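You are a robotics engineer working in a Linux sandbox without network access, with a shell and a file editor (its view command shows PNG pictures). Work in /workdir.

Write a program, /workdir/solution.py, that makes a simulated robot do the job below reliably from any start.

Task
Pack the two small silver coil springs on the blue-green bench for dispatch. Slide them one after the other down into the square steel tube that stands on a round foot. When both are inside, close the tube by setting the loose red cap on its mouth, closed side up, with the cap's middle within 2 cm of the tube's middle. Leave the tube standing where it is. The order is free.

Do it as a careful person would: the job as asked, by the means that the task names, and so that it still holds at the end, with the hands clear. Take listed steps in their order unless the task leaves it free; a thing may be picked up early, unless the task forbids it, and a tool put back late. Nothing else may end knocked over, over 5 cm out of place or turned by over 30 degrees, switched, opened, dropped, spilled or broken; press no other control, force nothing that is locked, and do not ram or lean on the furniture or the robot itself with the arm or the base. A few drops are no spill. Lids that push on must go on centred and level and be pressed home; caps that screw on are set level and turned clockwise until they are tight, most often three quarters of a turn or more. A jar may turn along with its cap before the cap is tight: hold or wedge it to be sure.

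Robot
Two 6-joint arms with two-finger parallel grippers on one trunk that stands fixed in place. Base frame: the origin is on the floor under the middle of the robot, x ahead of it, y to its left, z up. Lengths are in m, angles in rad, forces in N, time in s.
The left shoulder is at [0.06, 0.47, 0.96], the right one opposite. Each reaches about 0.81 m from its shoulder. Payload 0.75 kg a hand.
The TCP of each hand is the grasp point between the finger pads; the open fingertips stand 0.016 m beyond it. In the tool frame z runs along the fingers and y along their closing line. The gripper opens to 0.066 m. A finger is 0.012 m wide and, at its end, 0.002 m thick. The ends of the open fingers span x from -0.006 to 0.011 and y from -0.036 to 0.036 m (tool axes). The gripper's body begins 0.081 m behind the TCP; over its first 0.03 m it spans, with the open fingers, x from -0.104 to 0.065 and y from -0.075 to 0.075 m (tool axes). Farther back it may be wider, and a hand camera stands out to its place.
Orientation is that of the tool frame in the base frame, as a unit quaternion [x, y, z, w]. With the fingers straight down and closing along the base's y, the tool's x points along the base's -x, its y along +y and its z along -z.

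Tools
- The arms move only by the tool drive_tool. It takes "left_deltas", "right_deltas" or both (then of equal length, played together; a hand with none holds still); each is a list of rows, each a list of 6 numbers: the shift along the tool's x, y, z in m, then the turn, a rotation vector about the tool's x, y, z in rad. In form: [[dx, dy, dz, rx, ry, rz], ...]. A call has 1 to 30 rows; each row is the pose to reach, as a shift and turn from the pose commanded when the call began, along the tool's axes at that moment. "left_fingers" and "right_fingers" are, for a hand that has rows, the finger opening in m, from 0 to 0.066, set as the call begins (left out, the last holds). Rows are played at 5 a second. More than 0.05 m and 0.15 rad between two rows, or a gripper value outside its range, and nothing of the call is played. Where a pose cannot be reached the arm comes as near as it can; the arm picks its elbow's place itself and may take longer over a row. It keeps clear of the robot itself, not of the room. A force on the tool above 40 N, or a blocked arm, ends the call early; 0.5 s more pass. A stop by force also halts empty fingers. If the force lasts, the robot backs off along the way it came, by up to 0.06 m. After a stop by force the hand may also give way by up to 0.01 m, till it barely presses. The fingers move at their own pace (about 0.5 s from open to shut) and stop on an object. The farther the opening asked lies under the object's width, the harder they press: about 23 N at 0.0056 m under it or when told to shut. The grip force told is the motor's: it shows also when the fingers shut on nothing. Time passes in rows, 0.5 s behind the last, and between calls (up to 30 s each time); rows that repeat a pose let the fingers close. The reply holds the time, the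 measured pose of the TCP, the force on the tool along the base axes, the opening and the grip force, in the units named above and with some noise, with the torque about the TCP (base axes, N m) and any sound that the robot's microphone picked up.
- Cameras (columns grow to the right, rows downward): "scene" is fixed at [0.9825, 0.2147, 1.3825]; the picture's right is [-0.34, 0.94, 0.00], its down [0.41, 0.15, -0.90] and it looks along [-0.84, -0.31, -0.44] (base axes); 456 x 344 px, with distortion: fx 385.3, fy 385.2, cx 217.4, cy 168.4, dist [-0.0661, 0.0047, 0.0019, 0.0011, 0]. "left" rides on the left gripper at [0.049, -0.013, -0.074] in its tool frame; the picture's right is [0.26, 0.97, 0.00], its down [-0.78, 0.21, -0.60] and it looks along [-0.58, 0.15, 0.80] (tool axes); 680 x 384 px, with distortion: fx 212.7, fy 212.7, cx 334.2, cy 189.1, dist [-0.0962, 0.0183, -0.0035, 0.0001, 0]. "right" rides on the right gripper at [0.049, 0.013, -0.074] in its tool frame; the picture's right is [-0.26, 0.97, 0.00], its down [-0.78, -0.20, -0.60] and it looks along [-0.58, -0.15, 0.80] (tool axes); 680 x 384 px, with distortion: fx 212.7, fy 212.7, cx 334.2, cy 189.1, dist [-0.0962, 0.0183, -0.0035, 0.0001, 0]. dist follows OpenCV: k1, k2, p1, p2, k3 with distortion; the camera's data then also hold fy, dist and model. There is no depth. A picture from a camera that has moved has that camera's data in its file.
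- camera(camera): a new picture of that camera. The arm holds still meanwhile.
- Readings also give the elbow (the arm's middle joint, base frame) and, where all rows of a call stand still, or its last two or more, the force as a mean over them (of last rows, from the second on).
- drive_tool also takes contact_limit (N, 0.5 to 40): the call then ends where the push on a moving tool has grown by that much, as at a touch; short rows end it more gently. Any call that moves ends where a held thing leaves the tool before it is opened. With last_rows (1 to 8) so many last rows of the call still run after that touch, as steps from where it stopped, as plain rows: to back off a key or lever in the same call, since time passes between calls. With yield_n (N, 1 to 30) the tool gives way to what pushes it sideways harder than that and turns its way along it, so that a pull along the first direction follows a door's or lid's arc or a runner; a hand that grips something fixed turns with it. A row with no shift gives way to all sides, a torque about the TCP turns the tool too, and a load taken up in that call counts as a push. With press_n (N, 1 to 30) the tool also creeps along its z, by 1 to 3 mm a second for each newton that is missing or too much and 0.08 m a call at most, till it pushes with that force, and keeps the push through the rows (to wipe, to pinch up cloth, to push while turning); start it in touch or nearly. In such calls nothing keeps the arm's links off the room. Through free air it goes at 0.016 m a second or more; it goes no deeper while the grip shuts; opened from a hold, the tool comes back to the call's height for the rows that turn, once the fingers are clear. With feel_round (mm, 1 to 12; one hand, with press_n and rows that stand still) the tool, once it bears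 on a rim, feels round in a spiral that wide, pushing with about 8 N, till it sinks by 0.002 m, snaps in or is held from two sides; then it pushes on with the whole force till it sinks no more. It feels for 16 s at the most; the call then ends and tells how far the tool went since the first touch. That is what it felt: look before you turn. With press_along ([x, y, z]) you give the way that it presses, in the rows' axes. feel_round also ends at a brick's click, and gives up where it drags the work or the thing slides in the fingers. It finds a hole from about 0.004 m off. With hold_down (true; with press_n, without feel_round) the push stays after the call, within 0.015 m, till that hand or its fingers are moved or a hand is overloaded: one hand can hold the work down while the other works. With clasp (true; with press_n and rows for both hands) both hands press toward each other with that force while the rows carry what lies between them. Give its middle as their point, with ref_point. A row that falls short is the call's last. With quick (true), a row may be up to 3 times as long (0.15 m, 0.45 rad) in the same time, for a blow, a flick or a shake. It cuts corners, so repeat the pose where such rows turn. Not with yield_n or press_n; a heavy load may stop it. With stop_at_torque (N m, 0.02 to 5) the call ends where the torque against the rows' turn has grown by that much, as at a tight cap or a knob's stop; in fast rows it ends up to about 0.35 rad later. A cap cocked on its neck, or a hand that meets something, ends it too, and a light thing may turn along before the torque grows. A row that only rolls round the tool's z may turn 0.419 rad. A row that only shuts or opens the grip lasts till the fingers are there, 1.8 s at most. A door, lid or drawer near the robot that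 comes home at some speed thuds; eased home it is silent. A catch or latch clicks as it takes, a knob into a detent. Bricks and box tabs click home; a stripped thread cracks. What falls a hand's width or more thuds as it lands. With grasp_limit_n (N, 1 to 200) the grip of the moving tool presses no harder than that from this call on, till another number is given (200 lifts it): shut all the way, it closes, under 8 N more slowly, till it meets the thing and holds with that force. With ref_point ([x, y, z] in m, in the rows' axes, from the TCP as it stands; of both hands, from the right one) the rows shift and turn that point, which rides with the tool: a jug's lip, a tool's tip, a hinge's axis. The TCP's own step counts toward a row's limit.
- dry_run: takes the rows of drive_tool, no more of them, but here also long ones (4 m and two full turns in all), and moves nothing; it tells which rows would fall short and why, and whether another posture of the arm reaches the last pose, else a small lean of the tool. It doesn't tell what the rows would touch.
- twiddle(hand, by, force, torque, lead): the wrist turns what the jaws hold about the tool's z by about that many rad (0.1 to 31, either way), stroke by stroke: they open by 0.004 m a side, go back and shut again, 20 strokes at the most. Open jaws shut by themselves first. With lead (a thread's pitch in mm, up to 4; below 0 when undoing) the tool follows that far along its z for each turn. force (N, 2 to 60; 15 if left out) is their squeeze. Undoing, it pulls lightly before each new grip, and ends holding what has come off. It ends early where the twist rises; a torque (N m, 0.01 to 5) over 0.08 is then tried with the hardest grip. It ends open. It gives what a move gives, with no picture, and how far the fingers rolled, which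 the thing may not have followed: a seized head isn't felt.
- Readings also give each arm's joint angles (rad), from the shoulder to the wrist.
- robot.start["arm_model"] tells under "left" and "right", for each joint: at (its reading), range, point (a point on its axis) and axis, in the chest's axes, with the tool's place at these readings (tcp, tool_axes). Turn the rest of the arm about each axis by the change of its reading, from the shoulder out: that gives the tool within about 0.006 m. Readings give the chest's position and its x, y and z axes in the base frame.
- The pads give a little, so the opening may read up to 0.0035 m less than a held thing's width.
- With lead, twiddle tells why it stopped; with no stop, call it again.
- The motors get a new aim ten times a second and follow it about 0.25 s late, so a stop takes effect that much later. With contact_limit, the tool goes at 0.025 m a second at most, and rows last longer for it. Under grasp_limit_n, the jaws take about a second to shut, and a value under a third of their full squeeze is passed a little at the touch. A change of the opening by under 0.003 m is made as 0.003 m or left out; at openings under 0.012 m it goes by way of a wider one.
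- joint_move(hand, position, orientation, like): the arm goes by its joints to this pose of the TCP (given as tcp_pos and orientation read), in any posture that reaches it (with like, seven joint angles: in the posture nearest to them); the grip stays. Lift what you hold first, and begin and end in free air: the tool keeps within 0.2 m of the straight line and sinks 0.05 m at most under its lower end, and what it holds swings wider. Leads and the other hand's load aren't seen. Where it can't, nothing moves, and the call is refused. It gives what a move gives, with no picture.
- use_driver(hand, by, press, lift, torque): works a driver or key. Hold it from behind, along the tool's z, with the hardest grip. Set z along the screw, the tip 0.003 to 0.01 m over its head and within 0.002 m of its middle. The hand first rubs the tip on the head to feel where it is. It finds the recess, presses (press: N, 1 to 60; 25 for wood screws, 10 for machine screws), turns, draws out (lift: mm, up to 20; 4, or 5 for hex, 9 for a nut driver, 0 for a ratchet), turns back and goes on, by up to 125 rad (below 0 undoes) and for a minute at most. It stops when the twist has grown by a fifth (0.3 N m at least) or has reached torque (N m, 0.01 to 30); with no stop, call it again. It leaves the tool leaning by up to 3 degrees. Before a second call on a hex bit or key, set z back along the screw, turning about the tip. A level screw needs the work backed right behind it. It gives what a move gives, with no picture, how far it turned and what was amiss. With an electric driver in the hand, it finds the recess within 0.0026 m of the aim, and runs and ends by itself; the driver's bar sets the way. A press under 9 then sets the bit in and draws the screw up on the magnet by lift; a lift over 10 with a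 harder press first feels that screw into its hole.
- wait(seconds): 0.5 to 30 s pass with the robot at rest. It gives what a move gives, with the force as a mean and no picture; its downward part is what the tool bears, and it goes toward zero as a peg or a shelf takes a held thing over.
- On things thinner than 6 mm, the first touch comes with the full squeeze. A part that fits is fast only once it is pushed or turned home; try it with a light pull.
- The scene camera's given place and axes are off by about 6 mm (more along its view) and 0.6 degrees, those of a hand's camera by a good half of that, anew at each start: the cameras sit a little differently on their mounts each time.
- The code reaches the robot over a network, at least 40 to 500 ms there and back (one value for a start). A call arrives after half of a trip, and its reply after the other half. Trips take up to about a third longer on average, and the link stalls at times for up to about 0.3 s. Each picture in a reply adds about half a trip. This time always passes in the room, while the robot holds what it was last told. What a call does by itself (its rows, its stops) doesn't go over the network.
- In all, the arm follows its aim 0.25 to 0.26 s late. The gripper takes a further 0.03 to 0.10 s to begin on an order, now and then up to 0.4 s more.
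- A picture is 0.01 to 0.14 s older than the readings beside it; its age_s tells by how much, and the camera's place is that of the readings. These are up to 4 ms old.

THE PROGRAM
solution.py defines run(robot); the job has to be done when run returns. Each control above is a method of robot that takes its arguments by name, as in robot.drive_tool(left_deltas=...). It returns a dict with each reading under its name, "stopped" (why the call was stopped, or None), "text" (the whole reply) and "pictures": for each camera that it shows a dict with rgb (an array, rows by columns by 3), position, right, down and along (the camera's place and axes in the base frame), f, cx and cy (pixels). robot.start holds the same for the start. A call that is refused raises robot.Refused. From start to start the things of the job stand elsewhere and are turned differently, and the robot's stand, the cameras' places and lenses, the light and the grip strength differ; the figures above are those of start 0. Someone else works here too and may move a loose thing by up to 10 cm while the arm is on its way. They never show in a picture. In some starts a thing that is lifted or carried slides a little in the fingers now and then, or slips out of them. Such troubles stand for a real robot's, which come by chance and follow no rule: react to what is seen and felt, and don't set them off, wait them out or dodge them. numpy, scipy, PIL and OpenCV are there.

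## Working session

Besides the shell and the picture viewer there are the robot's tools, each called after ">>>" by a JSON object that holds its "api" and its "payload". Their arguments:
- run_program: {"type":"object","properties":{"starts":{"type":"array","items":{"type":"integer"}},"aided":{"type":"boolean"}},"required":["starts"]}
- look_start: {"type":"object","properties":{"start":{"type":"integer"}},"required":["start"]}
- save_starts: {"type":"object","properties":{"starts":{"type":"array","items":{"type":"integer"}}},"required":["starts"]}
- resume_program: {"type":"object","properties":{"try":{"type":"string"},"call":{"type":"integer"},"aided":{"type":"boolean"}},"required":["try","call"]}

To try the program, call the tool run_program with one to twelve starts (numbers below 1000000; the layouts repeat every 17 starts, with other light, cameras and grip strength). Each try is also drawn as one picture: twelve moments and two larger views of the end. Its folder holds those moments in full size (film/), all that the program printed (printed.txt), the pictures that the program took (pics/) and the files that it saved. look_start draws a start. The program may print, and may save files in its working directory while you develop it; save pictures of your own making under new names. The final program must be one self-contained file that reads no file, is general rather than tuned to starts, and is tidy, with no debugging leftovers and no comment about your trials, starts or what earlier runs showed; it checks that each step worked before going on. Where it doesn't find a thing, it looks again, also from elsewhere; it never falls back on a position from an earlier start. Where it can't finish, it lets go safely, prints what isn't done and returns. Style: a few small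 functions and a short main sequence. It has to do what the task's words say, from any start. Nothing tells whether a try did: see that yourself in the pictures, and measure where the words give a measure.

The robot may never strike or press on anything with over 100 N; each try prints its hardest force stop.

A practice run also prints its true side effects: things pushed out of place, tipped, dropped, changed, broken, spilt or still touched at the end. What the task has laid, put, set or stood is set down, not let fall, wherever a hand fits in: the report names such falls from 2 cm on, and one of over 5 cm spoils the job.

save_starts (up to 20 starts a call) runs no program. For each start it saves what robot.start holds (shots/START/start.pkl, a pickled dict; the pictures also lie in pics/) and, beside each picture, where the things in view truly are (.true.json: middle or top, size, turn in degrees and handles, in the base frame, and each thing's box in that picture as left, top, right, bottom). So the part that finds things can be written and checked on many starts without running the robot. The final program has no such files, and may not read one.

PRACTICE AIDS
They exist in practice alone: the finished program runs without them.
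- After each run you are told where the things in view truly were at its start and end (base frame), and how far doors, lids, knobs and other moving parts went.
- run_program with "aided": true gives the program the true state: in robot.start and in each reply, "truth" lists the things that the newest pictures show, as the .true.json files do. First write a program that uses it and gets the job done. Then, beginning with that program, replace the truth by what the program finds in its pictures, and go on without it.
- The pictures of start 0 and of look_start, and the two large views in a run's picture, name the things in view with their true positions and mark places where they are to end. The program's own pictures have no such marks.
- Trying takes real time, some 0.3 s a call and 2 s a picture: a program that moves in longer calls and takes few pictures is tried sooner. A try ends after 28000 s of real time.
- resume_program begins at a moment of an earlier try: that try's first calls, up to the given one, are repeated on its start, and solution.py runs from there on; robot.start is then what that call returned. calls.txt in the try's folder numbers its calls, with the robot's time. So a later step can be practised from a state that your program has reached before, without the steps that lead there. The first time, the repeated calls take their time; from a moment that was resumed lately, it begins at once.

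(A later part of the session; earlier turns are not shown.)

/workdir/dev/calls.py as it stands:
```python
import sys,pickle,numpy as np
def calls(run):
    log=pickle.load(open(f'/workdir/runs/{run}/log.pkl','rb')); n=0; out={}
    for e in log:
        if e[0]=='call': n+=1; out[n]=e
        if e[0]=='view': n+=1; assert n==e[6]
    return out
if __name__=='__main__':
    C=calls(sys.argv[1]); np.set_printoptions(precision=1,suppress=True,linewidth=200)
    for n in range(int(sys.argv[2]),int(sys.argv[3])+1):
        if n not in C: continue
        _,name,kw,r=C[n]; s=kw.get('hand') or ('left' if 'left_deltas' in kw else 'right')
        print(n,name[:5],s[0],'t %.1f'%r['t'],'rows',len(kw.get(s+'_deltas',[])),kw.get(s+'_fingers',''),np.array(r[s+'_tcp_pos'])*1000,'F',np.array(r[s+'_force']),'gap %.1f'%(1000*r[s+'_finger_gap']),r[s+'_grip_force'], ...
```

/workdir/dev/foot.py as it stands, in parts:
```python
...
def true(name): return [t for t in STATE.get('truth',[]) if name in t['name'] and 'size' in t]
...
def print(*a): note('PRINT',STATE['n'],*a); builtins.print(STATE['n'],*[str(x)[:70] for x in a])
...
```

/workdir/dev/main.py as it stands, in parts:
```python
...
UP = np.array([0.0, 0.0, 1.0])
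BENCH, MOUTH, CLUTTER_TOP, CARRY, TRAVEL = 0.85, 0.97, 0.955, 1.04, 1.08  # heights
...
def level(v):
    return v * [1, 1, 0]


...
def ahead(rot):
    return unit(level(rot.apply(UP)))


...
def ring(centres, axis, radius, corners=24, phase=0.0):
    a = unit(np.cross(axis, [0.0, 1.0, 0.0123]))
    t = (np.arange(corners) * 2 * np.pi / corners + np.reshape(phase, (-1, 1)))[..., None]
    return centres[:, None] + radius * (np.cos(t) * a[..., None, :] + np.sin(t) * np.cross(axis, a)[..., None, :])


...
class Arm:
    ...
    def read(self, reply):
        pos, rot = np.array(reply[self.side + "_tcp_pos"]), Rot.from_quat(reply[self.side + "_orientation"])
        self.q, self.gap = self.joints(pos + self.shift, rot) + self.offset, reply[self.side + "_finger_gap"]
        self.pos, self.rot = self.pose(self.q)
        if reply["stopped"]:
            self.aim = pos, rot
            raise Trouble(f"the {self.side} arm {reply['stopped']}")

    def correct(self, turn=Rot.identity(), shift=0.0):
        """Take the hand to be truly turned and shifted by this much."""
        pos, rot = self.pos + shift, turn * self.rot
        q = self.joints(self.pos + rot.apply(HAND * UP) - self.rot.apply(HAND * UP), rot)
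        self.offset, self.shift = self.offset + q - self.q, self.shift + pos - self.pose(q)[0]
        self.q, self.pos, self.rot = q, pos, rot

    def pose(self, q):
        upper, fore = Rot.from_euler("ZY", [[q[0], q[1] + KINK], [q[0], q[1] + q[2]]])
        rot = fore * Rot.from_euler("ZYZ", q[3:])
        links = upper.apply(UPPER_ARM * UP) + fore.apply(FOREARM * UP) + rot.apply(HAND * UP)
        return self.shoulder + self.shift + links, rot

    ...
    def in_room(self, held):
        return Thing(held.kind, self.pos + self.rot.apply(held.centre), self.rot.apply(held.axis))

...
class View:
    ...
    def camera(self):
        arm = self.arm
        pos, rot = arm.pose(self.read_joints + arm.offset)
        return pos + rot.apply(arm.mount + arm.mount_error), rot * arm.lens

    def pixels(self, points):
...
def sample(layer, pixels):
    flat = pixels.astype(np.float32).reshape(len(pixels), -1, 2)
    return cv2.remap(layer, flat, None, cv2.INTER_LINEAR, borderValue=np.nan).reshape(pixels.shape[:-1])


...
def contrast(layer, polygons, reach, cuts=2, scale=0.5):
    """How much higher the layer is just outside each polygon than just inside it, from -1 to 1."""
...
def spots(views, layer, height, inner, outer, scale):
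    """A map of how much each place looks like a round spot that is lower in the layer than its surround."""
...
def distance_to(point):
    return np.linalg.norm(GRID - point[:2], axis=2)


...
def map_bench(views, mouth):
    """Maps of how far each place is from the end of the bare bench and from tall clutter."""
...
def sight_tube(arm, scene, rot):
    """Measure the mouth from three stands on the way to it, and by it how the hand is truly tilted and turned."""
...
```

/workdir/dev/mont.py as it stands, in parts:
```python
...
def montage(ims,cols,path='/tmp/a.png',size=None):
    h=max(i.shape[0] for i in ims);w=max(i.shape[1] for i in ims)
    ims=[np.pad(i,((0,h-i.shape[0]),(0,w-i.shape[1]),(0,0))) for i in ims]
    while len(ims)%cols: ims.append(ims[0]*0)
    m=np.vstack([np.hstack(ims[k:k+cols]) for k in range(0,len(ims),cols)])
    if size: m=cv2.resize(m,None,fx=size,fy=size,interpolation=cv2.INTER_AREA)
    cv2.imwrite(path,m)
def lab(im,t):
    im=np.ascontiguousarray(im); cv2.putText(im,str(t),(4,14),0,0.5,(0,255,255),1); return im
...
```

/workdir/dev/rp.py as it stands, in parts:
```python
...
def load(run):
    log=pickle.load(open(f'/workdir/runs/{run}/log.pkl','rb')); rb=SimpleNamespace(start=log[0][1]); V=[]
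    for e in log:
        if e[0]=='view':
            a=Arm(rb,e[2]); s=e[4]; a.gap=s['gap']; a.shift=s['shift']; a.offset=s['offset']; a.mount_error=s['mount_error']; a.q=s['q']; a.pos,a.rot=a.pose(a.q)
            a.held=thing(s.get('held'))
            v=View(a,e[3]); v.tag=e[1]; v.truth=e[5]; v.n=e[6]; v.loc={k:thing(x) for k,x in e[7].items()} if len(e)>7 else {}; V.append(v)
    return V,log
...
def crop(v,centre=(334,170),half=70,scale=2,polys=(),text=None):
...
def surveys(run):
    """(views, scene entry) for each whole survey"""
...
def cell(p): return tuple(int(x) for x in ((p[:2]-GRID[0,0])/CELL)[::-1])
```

```bash
cd /workdir; cat dev/rp.py; cat dev/ds.py; cat dev/foot.py; ls runs/015_start309 runs/015_start309/pics | head -60; head -30 runs/015_start309/printed.txt
```

```text
import sys,pickle,time,glob; sys.path[:0]=['/workdir/dev']
import main; from main import *; from mont import montage,lab
np.set_printoptions(precision=1,suppress=True,linewidth=200)
def thing(x): return Thing(SPRING if x[0]=='spring' else CAP,x[1],x[2]) if isinstance(x,tuple) else x
def load(run):
    log=pickle.load(open(f'/workdir/runs/{run}/log.pkl','rb')); rb=SimpleNamespace(start=log[0][1]); V=[]
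    for e in log:
        if e[0]=='view':
            a=Arm(rb,e[2]); s=e[4]; a.gap=s['gap']; a.shift=s['shift']; a.offset=s['offset']; a.mount_error=s['mount_error']; a.q=s['q']; a.pos,a.rot=a.pose(a.q)
            a.held=thing(s.get('held'))
            v=View(a,e[3]); v.tag=e[1]; v.truth=e[5]; v.n=e[6]; v.loc={k:thing(x) for k,x in e[7].items()} if len(e)>7 else {}; V.append(v)
    return V,log
def true(truth,n): return [np.array(t['centre']) for t in truth if n in t['name'] and 'size' in t]
def crop(v,centre=(334,170),half=70,scale=2,polys=(),text=None):
    c=np.round(centre); im=cv2.getRectSubPix(np.ascontiguousarray(v.picture['rgb'][:,:,::-1]),(2*half+1,2*half+1),tuple(map(float,c)))
    im=cv2.resize(im,None,fx=scale,fy=scale,interpolation=cv2.INTER_CUBIC)
    for p in polys:
        q=(((p.reshape(-1,2)-c+half+0.5)*scale-0.5)*16).astype(np.int32)
        if len(q)<8: cv2.polylines(im,[q],True,(0,255,0),1,cv2.LINE_AA,4)
        else:
            for k in q: cv2.circle(im,tuple(map(int,k)),10,(0,255,255),-1,cv2.LINE_AA,4)
    return lab(im,text if text is not None else f'{v.n} {v.tag}')
def notes(run,key=''):
    for e in pickle.load(open(f'/workdir/runs/{run}/log.pkl','rb')):
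        if e[0]=='note' and key in e[1]: print(e[1])
def surveys(run):
    """(views, scene entry) for each whole survey"""
    V,log=load(run)
    for e in log:
        if e[0]=='scene':
            S=[v.without_hand() for v in V if v.tag=='survey' and v.n<=e[1]][-8:]
            last={v.arm.side:v.arm for v in S}
            for v in S: v.arm=last[v.arm.side]
            yield S,e
def cell(p): return tuple(int(x) for x in ((p[:2]-GRID[0,0])/CELL)[::-1])
# data set of tube sightings with a held spring
from rp import *
import os
def cases(globs):
    for d in sorted(sum([glob.glob('/workdir/runs/'+g) for g in globs],[])):
        r=os.path.basename(d); V,log=load(r)
        for i,v in enumerate(V):
            if v.tag in('slide_in',) and V[i-1].tag=='look_from' and v.arm.held and v.arm.gap>0.02:
                yield r,V[i-3],V[i-2].without_hand(),V[i-1].without_hand(),v,V[i+1]
def rel(v):
    """true spring centre minus mouth"""
    if not true(v.truth,'pot'): return None
    tm=true(v.truth,'pot')[0]+0.06*UP; sp=[p for p in true(v.truth,'spring') if p[2]>0.965]
    return sp[0]-tm if sp else None


# ======== dev only
import pickle, sys, traceback, builtins
np.set_printoptions(precision=1, suppress=True, linewidth=200)
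LOG=[]; STATE={'n':0}
def note(*a): LOG.append(('note',' '.join(map(str,a))))
class Proxy:
    def __init__(s,r): s.r=r; s.start=r.start; s.Refused=r.Refused
    def __getattr__(s,n):
        def call(**kw):
            rep=getattr(s.r,n)(**kw); STATE['n']+=1
            if rep.get('truth'): STATE['truth']=rep['truth']
            if n!='camera': LOG.append(('call',n,kw,{k:v for k,v in rep.items() if k not in('pictures','truth')}))
            if rep['stopped']: note('STOP',STATE['n'],rep['stopped'][:90])
            snd=[l for l in rep['text'].split('\n') if 'sound' in l.lower() or 'microph' in l.lower()]
            if snd: note('SOUND',STATE['n'],snd)
            return rep
        return call
def true(name): return [t for t in STATE.get('truth',[]) if name in t['name'] and 'size' in t]
def plain(x): return (x.kind.name,x.centre,x.axis) if isinstance(x,Thing) else None if x is None else np.array(x)
_look=Arm.look
def look(arm):
    v=_look(arm); f=sys._getframe(1); tag=f.f_code.co_name
    loc={k:plain(x) for k,x in f.f_locals.items() if k in('mouth','thing')}
    LOG.append(('view',tag,arm.side,v.picture,dict(gap=arm.gap,shift=arm.shift.copy(),offset=arm.offset.copy(),mount_error=arm.mount_error.copy(),q=arm.q.copy(),held=plain(arm.held)),STATE.get('truth'),STATE['n'],loc))
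    if tag in('slide_in','seat_cap') and true('pot'):
        m=np.array(true('pot')[0]['centre'])+0.06*UP; s=''
        for t in true('spring')+true('lid'):
            d=(np.array(t['centre'])-m)*1000
            if np.hypot(*d[:2])<30 and (d[2]>-20 or not arm.held): s+=' %s %s tilt %s'%(t['name'][-6:],d,t.get('tilt'))
        note('   TRUE',STATE['n'],tag,s,'tube',m[:2]*1000)
    return v
Arm.look=look
_search=search
def search(*a,**k):
    x,s=_search(*a,**k); f=sys._getframe(1); g=f.f_back
    while g.f_code.co_name in('measure','<listcomp>'): g=g.f_back
    note('  fit',STATE['n'],g.f_code.co_name,f.f_code.co_name,'%.2f'%s,x[:3]*1000,np.degrees(x[3:])); return x,s
def print(*a): note('PRINT',STATE['n'],*a); builtins.print(STATE['n'],*[str(x)[:70] for x in a])
_run=run
def run(robot):
    LOG.append(('start',{k:v for k,v in robot.start.items()}))
    try: _run(Proxy(robot))
    except Exception as e: note(traceback.format_exc()); print('FAIL',STATE['n'],repr(e))
    pickle.dump(LOG,open('log.pkl','wb'))
_ft=find_things
def find_things(views,s):
    _ft(views,s); LOG.append(('scene',STATE['n'],s.mouth,[t.centre for t in s.springs],[t.centre for t in s.caps])); note('scene',STATE['n'],s.mouth*1000,[t.centre[:2]*1000 for t in s.springs+s.caps],'full',s.full,'packed',s.packed)
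_pg=plan_grasp
def plan_grasp(arms,scene,thing):
    a,r=_pg(arms,scene,thing); p=grasp_point(thing,r)
    note('plan',thing.kind.name,a.side,'pitch %.0f q5 %.2f stretch %.3f gap %.0f'%(np.degrees(np.arccos(-r.apply(UP)[2])),a.joints(p,r)[5],a.stretch(p,r),1000*clearance(scene,p,r).min()),'full',scene.full); return a,r
_ps=plan_setting_down
def plan_setting_down(a,scene):
    p,r=_ps(a,scene)
    note('plan down',p*1000,'pitch %.0f q5 %.2f stretch %.3f gap %.0f'%(np.degrees(np.arccos(-r.apply(UP)[2])),a.joints(p,r)[5],a.stretch(p,r),1000*clearance(scene,p,r).min())); return p,r
runs/015_start309:
calls.txt
film
film.png
log.pkl
pics
printed.txt
solution.py

runs/015_start309/pics:
000_left.json
000_left.png
000_right.json
000_right.png
000_scene.json
000_scene.png
005_right.json
005_right.png
007_right.json
007_right.png
010_right.json
010_right.png
012_right.json
012_right.png
015_right.json
015_right.png
017_right.json
017_right.png
024_left.json
024_left.png
026_left.json
026_left.png
029_left.json
029_left.png
032_left.json
032_left.png
034_left.json
034_left.png
036_left.json
036_left.png
039_left.json
039_left.png
042_right.json
042_right.png
045_right.json
045_right.png
047_right.json
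047_right.png
050_right.json
050_right.png
052_right.json
052_right.png
054_right.json
054_right.png
060_right.json
060_right.png
063_right.json
063_right.png
065_right.json
065_right.png
14 Looking again: the looks at the tube disagree
44 Looking again: the looks at the tube disagree
59 Looking again: the looks at the tube disagree
89 Looking again: the looks at the tube disagree
104 Looking again: the looks at the tube disagree
134 Looking again: the looks at the tube disagree
149 Looking again: the looks at the tube disagree
179 Looking again: the looks at the tube disagree
182 Not done: the cap is not on the tube, and 0 of 2 springs were seen to go in.
```

```bash
cd /workdir; cat dev/h2.py dev/h29.py dev/t6.py dev/sm.py dev/ed.py dev/mk.sh; ls shots | tr '\n' ' '
```

```text
from rp import *
V,log=load(sys.argv[1]); ns=eval(sys.argv[2])
montage([crop(v,(334,170),int(sys.argv[3]) if len(sys.argv)>3 else 80,2) for v in V if v.n in ns],4)
from rp import *
ims=[]
for r,a,b in eval(sys.argv[1]):
    V,log=load(r); ims+=[crop(v,(334,180),75,2,text='%s %d %s'%(r[9:],v.n,v.tag)) for v in V if a<=v.n<=b and v.tag not in('survey',)]
montage(ims,4)
from rp import *
import os
T=[];F=[]
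for d in sorted(sum([glob.glob('/workdir/runs/'+g) for g in sys.argv[1:]],[])):
    r=os.path.basename(d)
    for S,e in list(surveys(r))[:1]:
        for vs in (S[:3],S[4:7]):
            foot = spots(vs, lambda v: v.teal, BENCH + 0.008, 0.037, 0.053, 0.4); mouth = spots(vs, lambda v: np.sqrt(v.light), MOUTH, 0.009, 0.020, 0.2)
            places = peaks(ndimage.maximum_filter(foot, 9) + mouth, 0.45)[:3]; s=r[9:]+vs[0].arm.side[0]
            S_={}; _s=main.search
            def spy(*a):
                x,f=_s(*a); S_['f']=f; return x,f
            main.search=spy
            for p in places:
                s+=' |'
                for v in vs:
                    m=measure_tube(v,at_height(p,MOUTH),0.012,0.05,-9)[0]; ok=np.linalg.norm(level(m-e[2]))<0.02
                    s+=' %.2f%s'%(S_['f'],'*' if ok else '')
            main.search=_s; print(s,flush=True)
import sys,pickle,glob,re
for r in sys.argv[2:]:
  for d in sorted(glob.glob(f'/workdir/runs/{r}'),key=lambda d:(d.split('_start')[0],int(d.split('start')[-1]))):
    print('==',d.split('/')[-1])
    for e in pickle.load(open(d+'/log.pkl','rb')):
        if e[0]=='note' and re.search(sys.argv[1],e[1]): print(re.sub(r' +',' ',e[1])[-300:])
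import re
def sub(old,new,path='/workdir/dev/main.py'):
    s=open(path).read(); assert s.count(old)==1,(s.count(old),old); open(path,'w').write(s.replace(old,new))
def fn(name,new,path='/workdir/dev/main.py'):
    """replace a top-level def/class"""
    s=open(path).read(); m=re.search(r'^(def|class) '+name+r'\b.*?(?=^\S|\Z)',s,re.S|re.M); assert m,name
    new=new.strip('\n'); open(path,'w').write((s[:m.start()]+(new+'\n\n\n' if new else '')+s[m.end():]).rstrip('\n')+'\n')
cd /workdir; cat dev/main.py dev/foot.py $1 > solution.py; python3 -c "import solution"
0 1 10 11 12 13 14 15 16 2 3 4 5 6 7 8 9 
```

```bash
cd /workdir/dev; python3 - <<'E'
from rp import *
V,log=load('015_start309')
print([(v.n,v.tag,v.arm.side) for v in V][:20])
ims=[crop(v,(334,170),80,2,text='%d %s %s'%(v.n,v.tag,v.arm.side)) for v in V if v.tag=='look_from'][:9]
montage(ims,3)
E
```

```text
[(4, 'survey', 'right'), (6, 'survey', 'right'), (8, 'survey', 'right'), (10, 'look_from', 'right'), (12, 'look_from', 'right'), (14, 'look_from', 'right'), (19, 'survey', 'left'), (21, 'survey', 'left'), (23, 'survey', 'left'), (25, 'look_from', 'left'), (27, 'look_from', 'left'), (29, 'look_from', 'left'), (31, 'survey', 'left'), (34, 'survey', 'right'), (36, 'survey', 'right'), (38, 'survey', 'right'), (40, 'look_from', 'right'), (42, 'look_from', 'right'), (44, 'look_from', 'right'), (49, 'survey', 'right')]
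```

View /tmp/a.png

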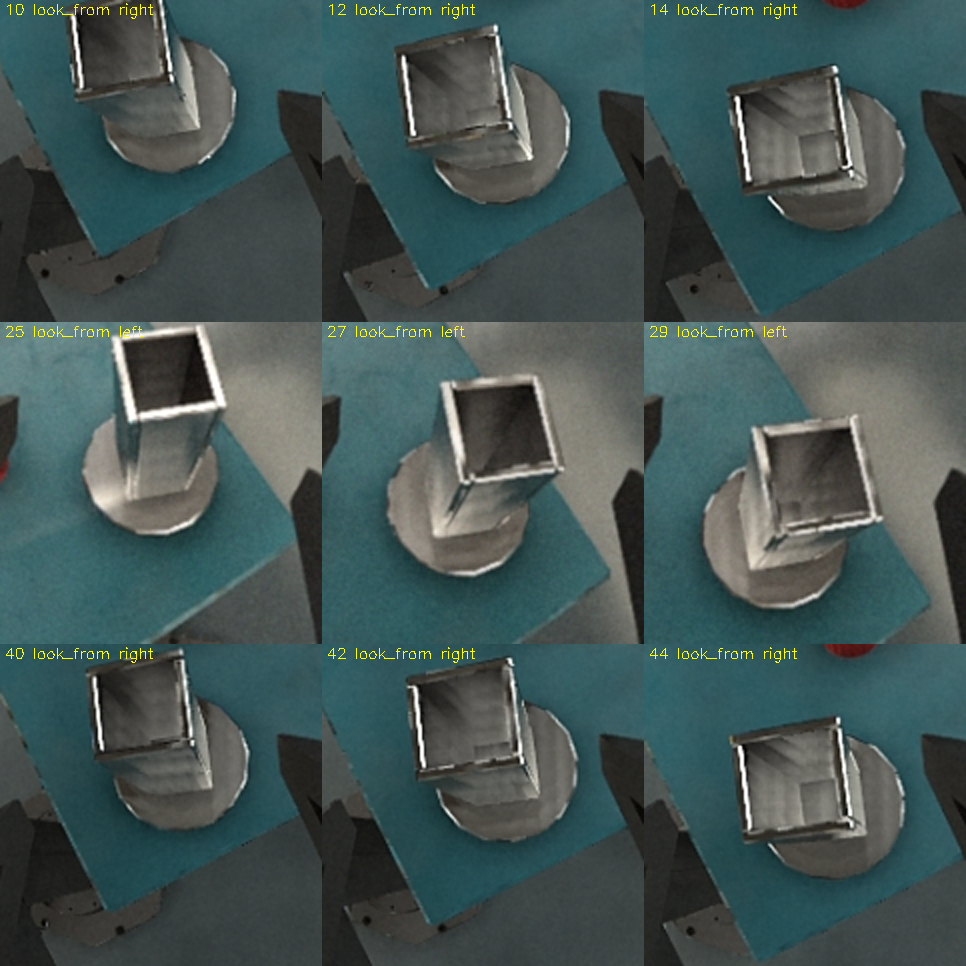

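```bash
cd /workdir/dev; cat mont.py; python3 - <<'E'
from rp import *
import os
ims=[]
for d in sorted(glob.glob('/workdir/runs/015_*')+glob.glob('/workdir/runs/012_*')):
    r=os.path.basename(d); V,log=load(r)
    for side in ('right','left'):
        L=[v for i,v in enumerate(V[:-1]) if v.tag=='look_from' and V[i+1].tag!='look_from' and not v.arm.held and v.arm.side==side]
        if L:
            v=L[0]; c=v.pixels(v.loc['mouth']) if v.loc.get('mouth') is not None else (334,170)
            ims.append(crop(v,c,40,2,text='%s %s'%(r[9:],side[0])))
montage(ims,8)
E
```

```text
import sys,pickle,cv2,numpy as np
def montage(ims,cols,path='/tmp/a.png',size=None):
    h=max(i.shape[0] for i in ims);w=max(i.shape[1] for i in ims)
    ims=[np.pad(i,((0,h-i.shape[0]),(0,w-i.shape[1]),(0,0))) for i in ims]
    while len(ims)%cols: ims.append(ims[0]*0)
    m=np.vstack([np.hstack(ims[k:k+cols]) for k in range(0,len(ims),cols)])
    if size: m=cv2.resize(m,None,fx=size,fy=size,interpolation=cv2.INTER_AREA)
    cv2.imwrite(path,m)
def lab(im,t):
    im=np.ascontiguousarray(im); cv2.putText(im,str(t),(4,14),0,0.5,(0,255,255),1); return im
if __name__=='__main__':
    log=pickle.load(open(sys.argv[1]+'/log.pkl','rb'))
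    sel=eval(sys.argv[2]) if len(sys.argv)>2 else range(len(log))
    montage([lab(log[i][2]['pictures'][log[i][1]]['rgb'][:,:,::-1],f'{i} {log[i][0]}') for i in sel],int(sys.argv[3]) if len(sys.argv)>3 else 2)
```

View /tmp/a.png

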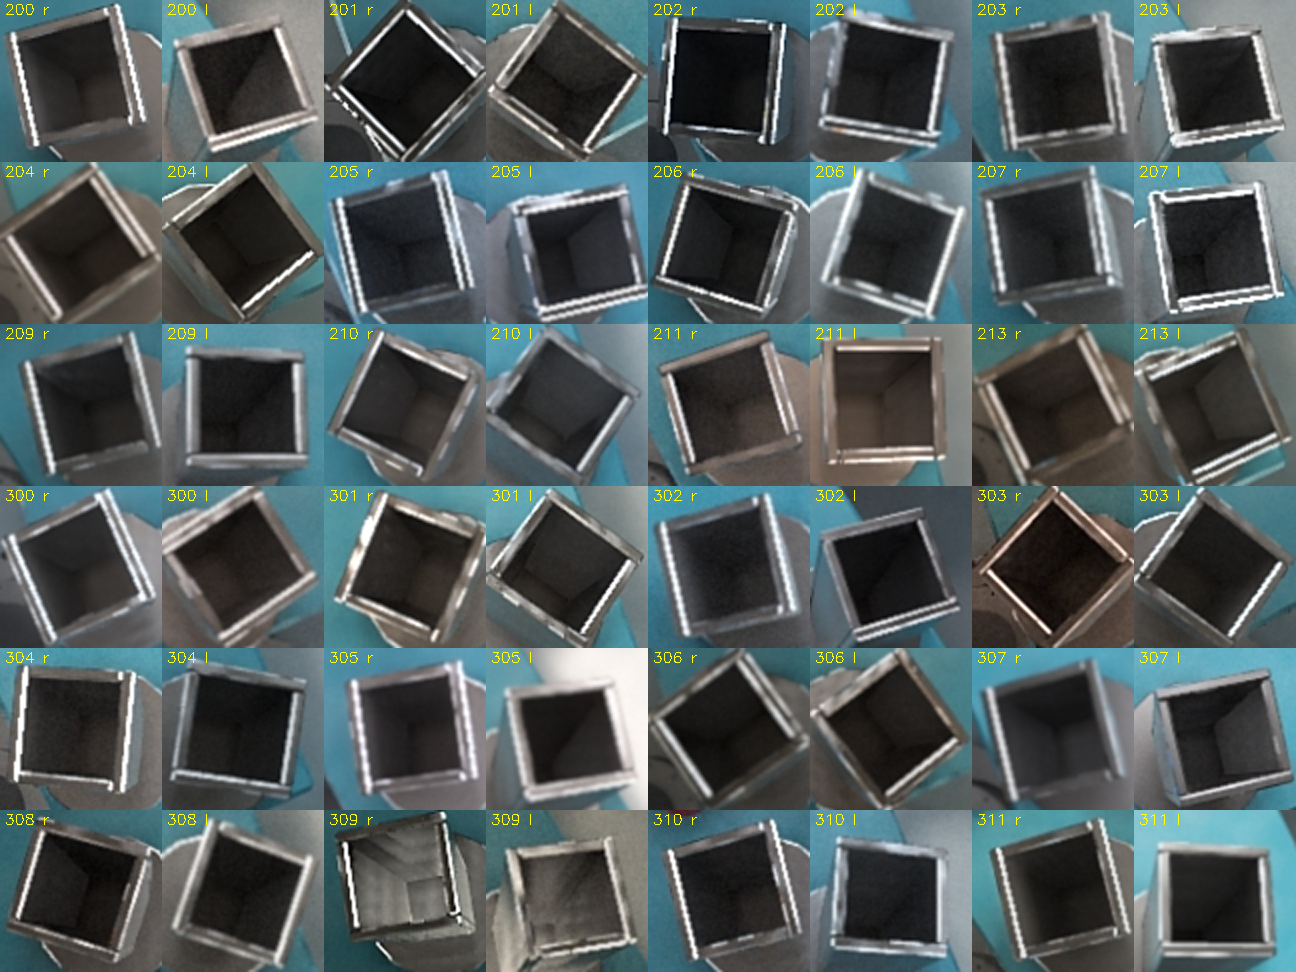

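```bash
cd /workdir/dev; python3 - <<'E'
from mont import *
ims=[]
for r in ['015_start309','012_start211','015_start310','015_start303']:
    a=cv2.imread(f'/workdir/runs/{r}/pics/000_scene.png'); b=cv2.imread(f'/workdir/runs/{r}/pics/000_right.png')
    ims.append(lab(np.hstack([np.pad(a,((0,40),(0,0),(0,0))),b]),r))
montage(ims,1,size=0.8)
E
```

```text
(no output)
```

View /tmp/a.png

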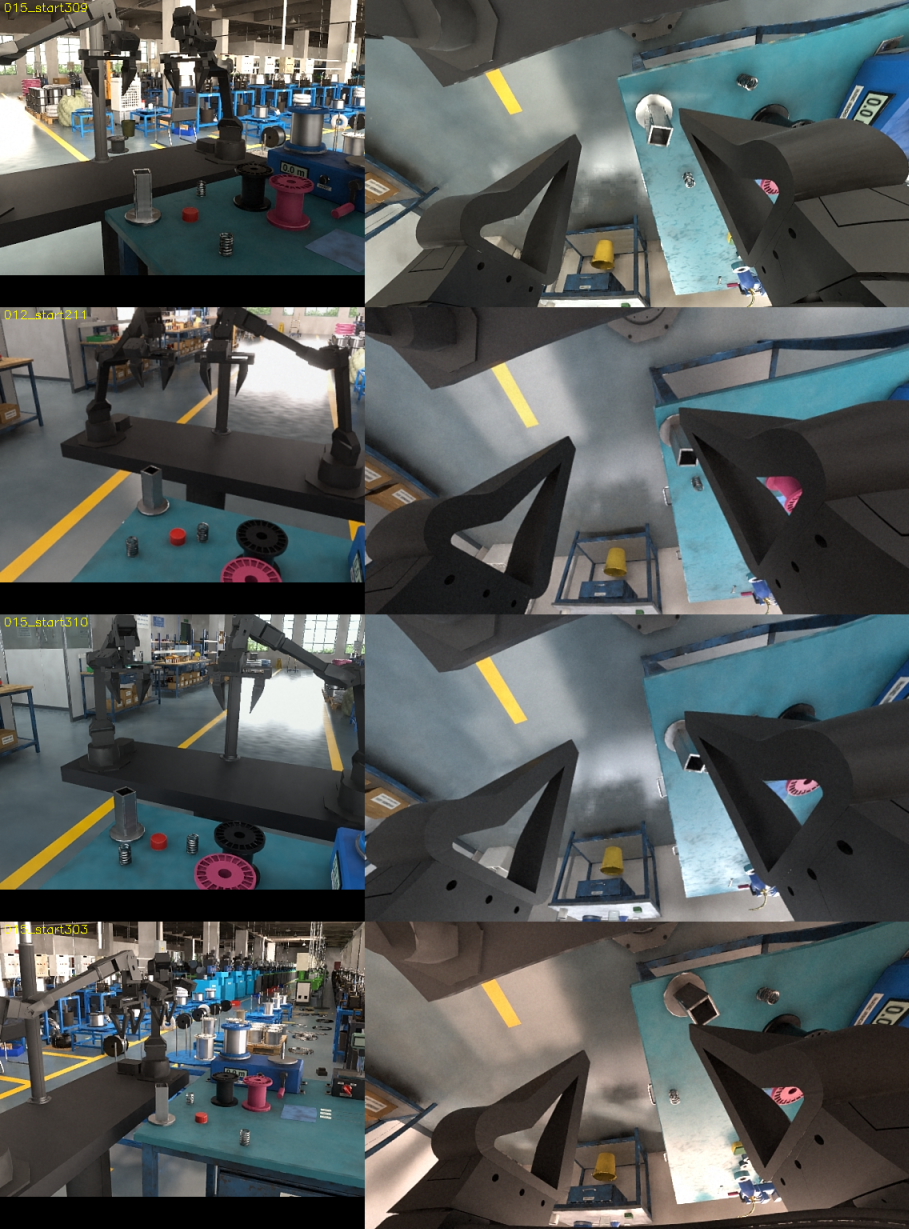

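>>> {"api": "save_starts", "payload": {"starts": [400,401,402,403,404,405,406,407,408,409,410,411,412,413,414,415,416,417,418,419]}}

```text
shots/400: start.pkl, pics/000_scene.true.json, pics/000_right.true.json, pics/000_left.true.json
shots/401: start.pkl, pics/000_scene.true.json, pics/000_right.true.json, pics/000_left.true.json
shots/402: start.pkl, pics/000_scene.true.json, pics/000_right.true.json, pics/000_left.true.json
shots/403: start.pkl, pics/000_scene.true.json, pics/000_right.true.json, pics/000_left.true.json
shots/404: start.pkl, pics/000_scene.true.json, pics/000_right.true.json, pics/000_left.true.json
shots/405: start.pkl, pics/000_scene.true.json, pics/000_right.true.json, pics/000_left.true.json
shots/406: start.pkl, pics/000_scene.true.json, pics/000_right.true.json, pics/000_left.true.json
shots/407: start.pkl, pics/000_scene.true.json, pics/000_right.true.json, pics/000_left.true.json
shots/408: start.pkl, pics/000_scene.true.json, pics/000_right.true.json, pics/000_left.true.json
shots/409: start.pkl, pics/000_scene.true.json, pics/000_right.true.json, pics/000_left.true.json
shots/410: start.pkl, pics/000_scene.true.json, pics/000_right.true.json, pics/000_left.true.json
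shots/411: start.pkl, pics/000_scene.true.json, pics/000_right.true.json, pics/000_left.true.json
shots/412: start.pkl, pics/000_scene.true.json, pics/000_right.true.json, pics/000_left.true.json
shots/413: start.pkl, pics/000_scene.true.json, pics/000_right.true.json, pics/000_left.true.json
shots/414: start.pkl, pics/000_scene.true.json, pics/000_right.true.json, pics/000_left.true.json
shots/415: start.pkl, pics/000_scene.true.json, pics/000_right.true.json, pics/000_left.true.json
shots/416: start.pkl, pics/000_scene.true.json, pics/000_right.true.json, pics/000_left.true.json
shots/417: start.pkl, pics/000_scene.true.json, pics/000_right.true.json, pics/000_left.true.json
shots/418: start.pkl, pics/000_scene.true.json, pics/000_right.true.json, pics/000_left.true.json
shots/419: start.pkl, pics/000_scene.true.json, pics/000_right.true.json, pics/000_left.true.json
```

>>> {"api": "save_starts", "payload": {"starts": [420,421,422,423,424,425,426,427,428,429,430,431,432,433,434,435,436,437,438,439]}}

```text
shots/420: start.pkl, pics/000_scene.true.json, pics/000_right.true.json, pics/000_left.true.json
shots/421: start.pkl, pics/000_scene.true.json, pics/000_right.true.json, pics/000_left.true.json
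shots/422: start.pkl, pics/000_scene.true.json, pics/000_right.true.json, pics/000_left.true.json
shots/423: start.pkl, pics/000_scene.true.json, pics/000_right.true.json, pics/000_left.true.json
shots/424: start.pkl, pics/000_scene.true.json, pics/000_right.true.json, pics/000_left.true.json
shots/425: start.pkl, pics/000_scene.true.json, pics/000_right.true.json, pics/000_left.true.json
shots/426: start.pkl, pics/000_scene.true.json, pics/000_right.true.json, pics/000_left.true.json
shots/427: start.pkl, pics/000_scene.true.json, pics/000_right.true.json, pics/000_left.true.json
shots/428: start.pkl, pics/000_scene.true.json, pics/000_right.true.json, pics/000_left.true.json
shots/429: start.pkl, pics/000_scene.true.json, pics/000_right.true.json, pics/000_left.true.json
shots/430: start.pkl, pics/000_scene.true.json, pics/000_right.true.json, pics/000_left.true.json
shots/431: start.pkl, pics/000_scene.true.json, pics/000_right.true.json, pics/000_left.true.json
shots/432: start.pkl, pics/000_scene.true.json, pics/000_right.true.json, pics/000_left.true.json
shots/433: start.pkl, pics/000_scene.true.json, pics/000_right.true.json, pics/000_left.true.json
shots/434: start.pkl, pics/000_scene.true.json, pics/000_right.true.json, pics/000_left.true.json
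shots/435: start.pkl, pics/000_scene.true.json, pics/000_right.true.json, pics/000_left.true.json
shots/436: start.pkl, pics/000_scene.true.json, pics/000_right.true.json, pics/000_left.true.json
shots/437: start.pkl, pics/000_scene.true.json, pics/000_right.true.json, pics/000_left.true.json
shots/438: start.pkl, pics/000_scene.true.json, pics/000_right.true.json, pics/000_left.true.json
shots/439: start.pkl, pics/000_scene.true.json, pics/000_right.true.json, pics/000_left.true.json
```

```bash
cd /workdir/dev; python3 - <<'E'
from mont import *
import json,glob
print(open('/workdir/shots/400/pics/000_scene.true.json').read()[:700])
E
```

```text
{"time_s": 0.0, "things": [{"name": "medium coil spring", "centre": [0.399, 0.039, 0.87], "size": [0.028, 0.028, 0.04], "yaw": 151.0, "tilt": 0, "foot_top_z": [0.85, 0.89], "box": [225, 262, 240, 287]}, {"name": "rod pot", "centre": [0.37, -0.063, 0.91], "size": [0.09, 0.09, 0.12], "yaw": -179.0, "tilt": 0, "foot_top_z": [0.85, 0.97], "box": [192, 199, 234, 267]}, {"name": "medium coil spring", "centre": [0.598, -0.069, 0.87], "size": [0.028, 0.028, 0.04], "yaw": 99.0, "tilt": 0, "foot_top_z": [0.85, 0.89], "box": [102, 271, 120, 297]}, {"name": "lid", "centre": [0.48, 0.04, 0.861], "size": [0.04, 0.04, 0.022], "yaw": 0.0, "tilt": 0, "foot_top_z": [0.85, 0.872], "box": [187, 284, 209, 307]},
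```

```bash
cd /workdir/dev; python3 - <<'E'
from mont import *
import json,glob
ims=[]
for n in range(400,440):
    t=[x for x in json.load(open(f'/workdir/shots/{n}/pics/000_scene.true.json'))['things'] if x['name']=='rod pot'][0]
    im=cv2.imread(f'/workdir/shots/{n}/pics/000_scene.png'); b=t['box']; c=((b[0]+b[2])/2,(b[1]+b[3])/2)
    ims.append(lab(cv2.resize(cv2.getRectSubPix(im,(56,84),c),None,fx=2.2,fy=2.2,interpolation=cv2.INTER_CUBIC),n))
montage(ims,10)
E
```

```text
(no output)
```

View /tmp/a.png

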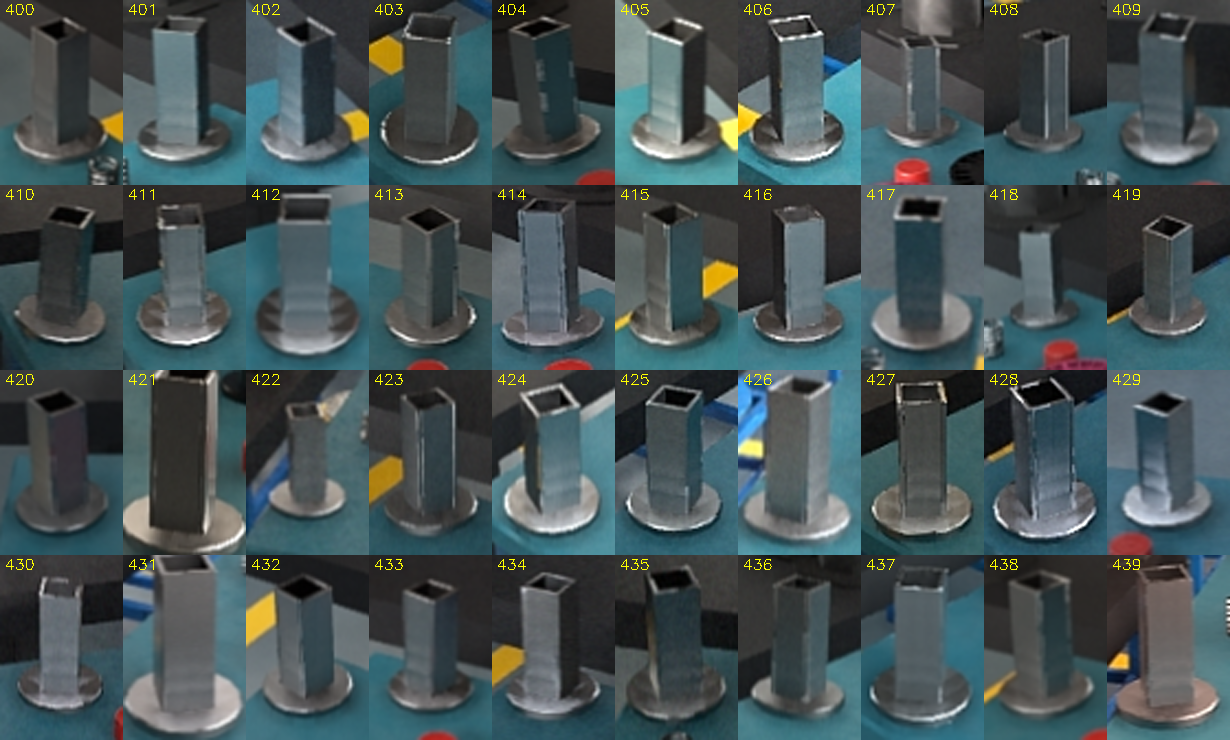

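```bash
cd /workdir/dev; cat h26.py; echo ------; cat h20.py
```

```text
from h22 import *
E=[]
for r,vh,v1,v2,v3,v4 in cases(sys.argv[1:]):
    a=v1.arm; raws=[v.arm.q-v.arm.offset for v in (v1,v2,v2,v3)]; vs=[v1,v2,v2]
    for v in vs: v.arm=a; v.without_hand=lambda v=v:v
    def mv(*_): a.q=raws.pop(0)+a.offset; a.pos,a.rot=a.pose(a.q)
    a.move=mv; a.look=lambda: vs.pop(0)
    m,_=sight_tube(a,SimpleNamespace(mouth=v1.loc['mouth']),a.rot); mv()
    f=ahead(a.rot); B=np.array([f,np.cross(UP,f),UP]); E.append(B@(a.in_room(a.held).centre-m-rel(v3))*1000)
E=np.array(E); np.set_printoptions(precision=2); print(E.mean(0),E.std(0),np.abs(E).max(0))
------
from ds import *
from calls import calls
for r,vh,v1,v2,v3,v4 in cases(sys.argv[1:]):
    a=v3.arm; f=ahead(a.rot); B=np.array([f,np.cross(UP,f),UP]); held=a.held; m=v3.loc['mouth']
    h=a.in_room(held); e=B@(rel(v3)-(h.centre-m))*1000
    b0=B@(bottom(h)-m)*1000; lean0=np.degrees(B@h.axis)[:2]
    C=calls(r); rep=C[v3.n+1][3]; rep=dict(rep,stopped=None); a.read(rep); h=a.in_room(held)
    b1=B@(bottom(h)-m)*1000
    tt=[t for t in v3.truth if 'pot' in t['name'] and 'size' in t][0]; yaw=np.radians(tt['yaw'])
    T=np.array([toward(yaw),toward(yaw+np.pi/2)])@B.T
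    k=np.clip((b0[2]+e[2])/(b0[2]-b1[2]),0,1); c=b0+(b1-b0)*k+e
    print('%s %3d %s'%(r[9:],v3.n,a.side[0]),'hover',b0,'lean',lean0,'end',b1,'err',e,'at rim',(T@(c*[1,1,0])),'F',round(rep[a.side+'_force'][2]),'' if v4.n==v3.n+2 else 'HIT')
```

```bash
cd /workdir/dev; cat > ds3.py <<'E'
# three-view sightings, cached
from rp import *
import os,copy
def sightings(globs):
    for d in sorted(sum([glob.glob('/workdir/runs/'+g) for g in globs],[])):
        r=os.path.basename(d); V,log=load(r)
        for i,v in enumerate(V):
            if i+3<len(V) and all(w.tag=='look_from' for w in V[i:i+3]) and V[i-1].tag!='look_from':
                yield r,V[i:i+3],V[i+3]
def rel(v):
    if not true(v.truth,'pot'): return None
    tm=true(v.truth,'pot')[0]+0.06*UP; sp=[p for p in true(v.truth,'spring') if p[2]>0.965]
    return sp[0]-tm if sp else None
FITS=[]
_s=main.search
def spy(*a):
    x,f=_s(*a); FITS.append((x,f)); return x,f
main.search=spy
def replay(vs,nxt):
    """gives mouth, arm at the next view, scores"""
    vs=[copy.copy(v) for v in vs]; a=copy.copy(vs[0].arm); raws=[v.arm.q-v.arm.offset for v in vs+[nxt]]; todo=list(vs)
    for v in vs: v.arm=a
    def mv(*_): a.q=raws.pop(0)+a.offset; a.pos,a.rot=a.pose(a.q)
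    a.move=mv; a.look=lambda: todo.pop(0)
    FITS.clear()
    try: m,_=main.sight_tube(a,SimpleNamespace(mouth=vs[0].loc['mouth']),a.rot)
    except Trouble as t: return None,a,vs,[f for _,f in FITS]
    mv(); return m,a,vs,[f for _,f in FITS]
def error(m,a,nxt):
    if m is None or nxt.tag!='slide_in' or not a.held or rel(nxt) is None: return None
    f=ahead(a.rot); B=np.array([f,np.cross(UP,f),UP]); return B@(a.in_room(a.held).centre-m-rel(nxt))*1000
E
cat > v1.py <<'E'
from ds3 import *
def steps(layer, polygons, reach, cuts, scale):
    side = np.roll(polygons, -1, 1) - polygons
    length = np.linalg.norm(side, axis=2) + 1e-9
    out = side[..., ::-1] * [1, -1] / length[..., None]
    out *= reach * np.sign((out * (polygons - polygons.mean(1, keepdims=True))).sum((1, 2)))[:, None, None]
    edge = polygons[:, :, None] + side[:, :, None] * ((np.arange(cuts) + 0.5) / cuts)[:, None]
    step = np.nan_to_num(sample(layer, edge + out[:, :, None]) - sample(layer, edge - out[:, :, None]))
    return np.tanh(step / scale).mean(2)
def sq(view,mouth,axis,yaw,*halves): return (view.pixels(ring(mouth - 0.002 * axis, axis, half * 2**0.5, 4, yaw)) for half in halves)
base=main.rim_score
def logl(v):
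    if not hasattr(v,'ll'): v.ll=np.log(v.light+0.04)
    return v.ll
def rough(v):
    if not hasattr(v,'ro'):
        l=logl(v); v.ro=np.tanh(np.hypot(*np.gradient(l))/0.12).astype(np.float32)
    return v.ro
def A(view, mouth, axis, yaw, reach):
    inner, outer = sq(view,mouth,axis,yaw,0.016,0.020)
    i=steps(view.light,inner,reach,10,0.4); o=steps(view.light,outer,reach,10,0.4)
    return np.maximum(i,-0.7*i).mean(1)+0.5*(contrast(view.teal, outer, reach, 10)+np.maximum(-o,0.7*o).mean(1))
def B(view, mouth, axis, yaw, reach):
    inner, outer = sq(view,mouth,axis,yaw,0.016,0.020)
    i=steps(view.light,inner,reach,10,0.4)
    return np.maximum(i,-0.7*i).mean(1)+0.5*(contrast(view.teal, outer, reach, 10)-contrast(view.light, outer, reach, 10, 0.4))
def C(view, mouth, axis, yaw, reach):
    inner, outer, a, b = sq(view,mouth,axis,yaw,0.016,0.020,0.0146,0.0214)
    return base(view, mouth, axis, yaw, reach)+0.5*contrast(rough(view),a,reach,10,0.6)-0.25*contrast(rough(view),b,reach,10,0.6)
def D(view, mouth, axis, yaw, reach):
    inner, outer, a, b = sq(view,mouth,axis,yaw,0.016,0.020,0.0146,0.0214)
    return 0.5*contrast(view.light, inner, reach, 10, 0.4)+0.5*contrast(view.teal, outer, reach, 10)+0.7*contrast(rough(view),a,reach,10,0.6)-0.4*contrast(rough(view),b,reach,10,0.6)
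VAR=dict(base=base,A=A,B=B,C=C,D=D)
if __name__=='__main__':
    data=[(r,vs,n) for r,vs,n in sightings(sys.argv[2:]) if n.tag=='slide_in' or '309' in r]
    data=[d for i,d in enumerate(data) if '309' not in d[0] or sum('309' in e[0] for e in data[:i])<3]
    for name in sys.argv[1].split(','):
        main.rim_score=VAR[name]; E=[]; S=[]; ims=[]
        for r,vs,n in data:
            m,a,ws,s=replay(vs,n); e=error(m,a,n)
            if e is not None: E.append(e); S.append(s)
            else: print('  ',r,vs[0].n,np.round(s,2).tolist())
        E=np.array(E); np.set_printoptions(precision=2); print(name,len(E),E.mean(0),E.std(0),np.abs(E).max(0),'scores min',np.min(S,0),'med',np.median(S,0),flush=True)
E
(time python3 v1.py base,A,B '015_*' > /tmp/o1 2>&1 &  python3 v1.py C,D '015_*' > /tmp/o2 2>&1; wait); cat /tmp/o1 /tmp/o2
```

```text
   015_start309 10 [0.94, 0.57]
   015_start309 25 [1.69, 1.08]
   015_start309 40 [0.94, 0.59]
base 23 [-0.04  0.19  0.09] [0.86 0.61 1.57] [2.88 1.67 3.85] scores min [1.16 0.9 ] med [1.51 1.19]
   015_start309 10 [1.1, 0.78]
   015_start309 25 [1.68, 1.09]
   015_start309 40 [1.0, 0.75]
A 23 [ 0.02  0.25 -0.01] [0.91 0.6  1.63] [2.83 1.72 4.17] scores min [1.21 0.94] med [1.51 1.19]
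   015_start309 10 [1.08, 0.73]
   015_start309 25 [1.69, 1.09]
   015_start309 40 [0.98, 0.7]
B 23 [-0.04  0.2   0.05] [0.86 0.61 1.59] [2.85 1.68 3.76] scores min [1.17 0.9 ] med [1.52 1.19]
   015_start309 10 [1.27, 0.84]
   015_start309 25 [2.22, 1.53]
   015_start309 40 [1.26, 0.83]
C 23 [-0.56  0.19  0.65] [0.85 0.57 1.26] [3.07 1.48 3.78] scores min [1.62 1.32] med [2.01 1.61]
   015_start309 10 [1.3, 0.92]
   015_start309 25 [1.62, 1.14]
   015_start309 40 [1.3, 0.93]
D 23 [-0.77  0.06  0.94] [0.86 0.72 1.34] [2.99 1.41 3.77] scores min [1.17 1.06] med [1.55 1.31]
real	1m31.062s
user	1m27.990s
sys	0m2.129s
```

```bash
cd /workdir/dev; cat > v2.py <<'E'
from v1 import *
data=[d for d in sightings([sys.argv[2]]) if d[1][0].n in eval(sys.argv[3])]; ims=[]
for name in sys.argv[1].split(','):
    main.rim_score=VAR[name]
    for r,vs,n in data:
        try:
            T=main.Trouble
            class No(Exception): pass
            src=main.triangulate_mouth
            m,a,ws,s=replay(vs,n)
        finally: pass
        x=FITS[-1][0]; print(name,r,x[:3]*1000,np.round(x[3:],3).tolist(),np.round(s,2).tolist())
        if m is not None: a.correct(Rot.from_rotvec(-x[5]*UP))
        for v in ws:
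            way=level(ws[-1].camera()[0]-v.camera()[0]); c=x[:3]+x[4:]@[way,np.cross(way,UP)]
            ims.append(crop(v,v.pixels(c),38,4,[p[0] for p in sq(v,c[None],UP,x[3],0.016,0.020)],text=f'{name} {v.n}'))
montage(ims,3)
E
python3 v2.py base,A,C,D 015_start309 '[10]'
```

```text
base 015_start309 [ 360.  -108.6  970.7] [1.984, -0.014, 0.022] [0.94, 0.57]
A 015_start309 [ 357.9 -102.8  962.3] [0.421, -0.011, 0.005] [1.1, 0.78]
C 015_start309 [ 357.2 -102.   961.1] [0.409, -0.007, 0.004] [1.27, 0.84]
D 015_start309 [ 356.9 -101.8  960.5] [0.402, -0.004, 0.003] [1.3, 0.92]
```

View /tmp/a.png

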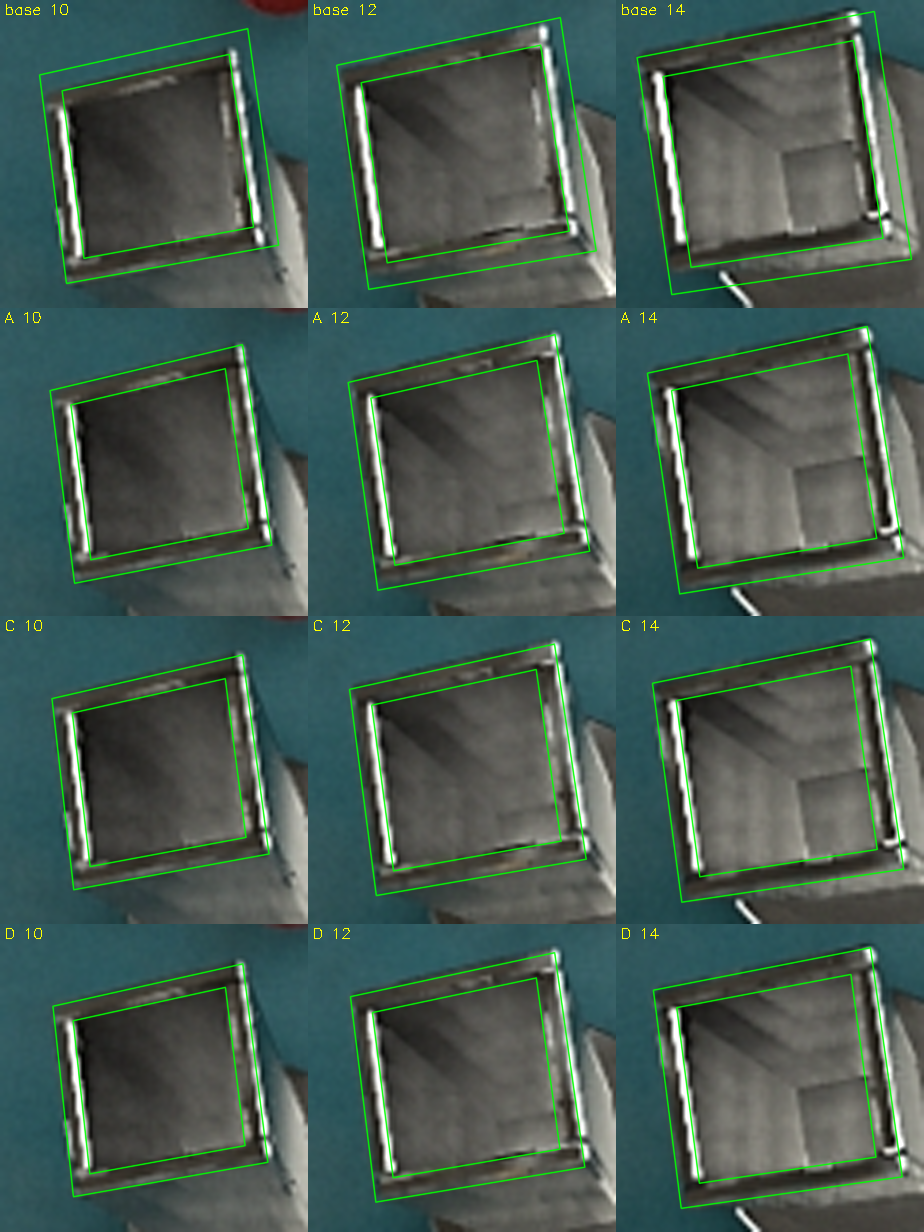

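```bash
cd /workdir/dev; python3 sm.py 'scene|PRINT' '015_start311'; python3 - <<'E'
from rp import *
ims=[]
for S,e in list(surveys('015_start311'))[:3]:
    tr=true(S[0].truth,'spring')+true(S[2].truth,'spring')
    p=max(tr,key=lambda p:p[0]); c=cell(p)
    one=[spots([v,v], lambda v: v.teal + np.minimum(2 * v.red, 0.8), BENCH + 0.02, 0.008, 0.029, 0.4) for v in S]
    al=spots(S, lambda v: v.teal + np.minimum(2 * v.red, 0.8), BENCH + 0.02, 0.008, 0.029, 0.4)
    near=distance_to(p)<0.03
    bare,cl=map_bench(S,e[2])
    print(e[1],p,[round(float(o[near].max()),2) for o in one],round(float(al[near].max()),2),'clutter',cl[c[1],c[0]])
    if not ims: ims=[crop(v,v.pixels(p),50,2) for v in S]
montage(ims,4)
E
```

```text
== 015_start311
scene 32 [440.6 -58.5 970. ] [array([438., 46.]), array([530., -12.])] full False packed 0
PRINT 65 Looking again: a spring was not found
scene 98 [443.4 -59.5 970. ] [array([538., -18.])] full False packed 1
PRINT 98 Looking again: a spring was not found
scene 128 [443.6 -59.5 970. ] [array([ 676., -110.]), array([534., -14.])] full False packed 1
32 [ 0.7 -0.1  0.9] [0.37, 0.0, 0.02, 0.07, 0.0, 0.0, 0.67, 0.54] 0.61 clutter 0.227526697645118
98 [ 0.7 -0.1  0.9] [0.0, 0.0, 0.49, 0.51, 0.17, 0.0, 0.0, 0.08] 0.5 clutter 0.22803100588882722
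128 [ 0.7 -0.1  0.9] [0.53, 0.0, 0.74, 0.04, 0.0, 0.02, 0.67, 0.49] 0.68 clutter 0.2243855341799136
```

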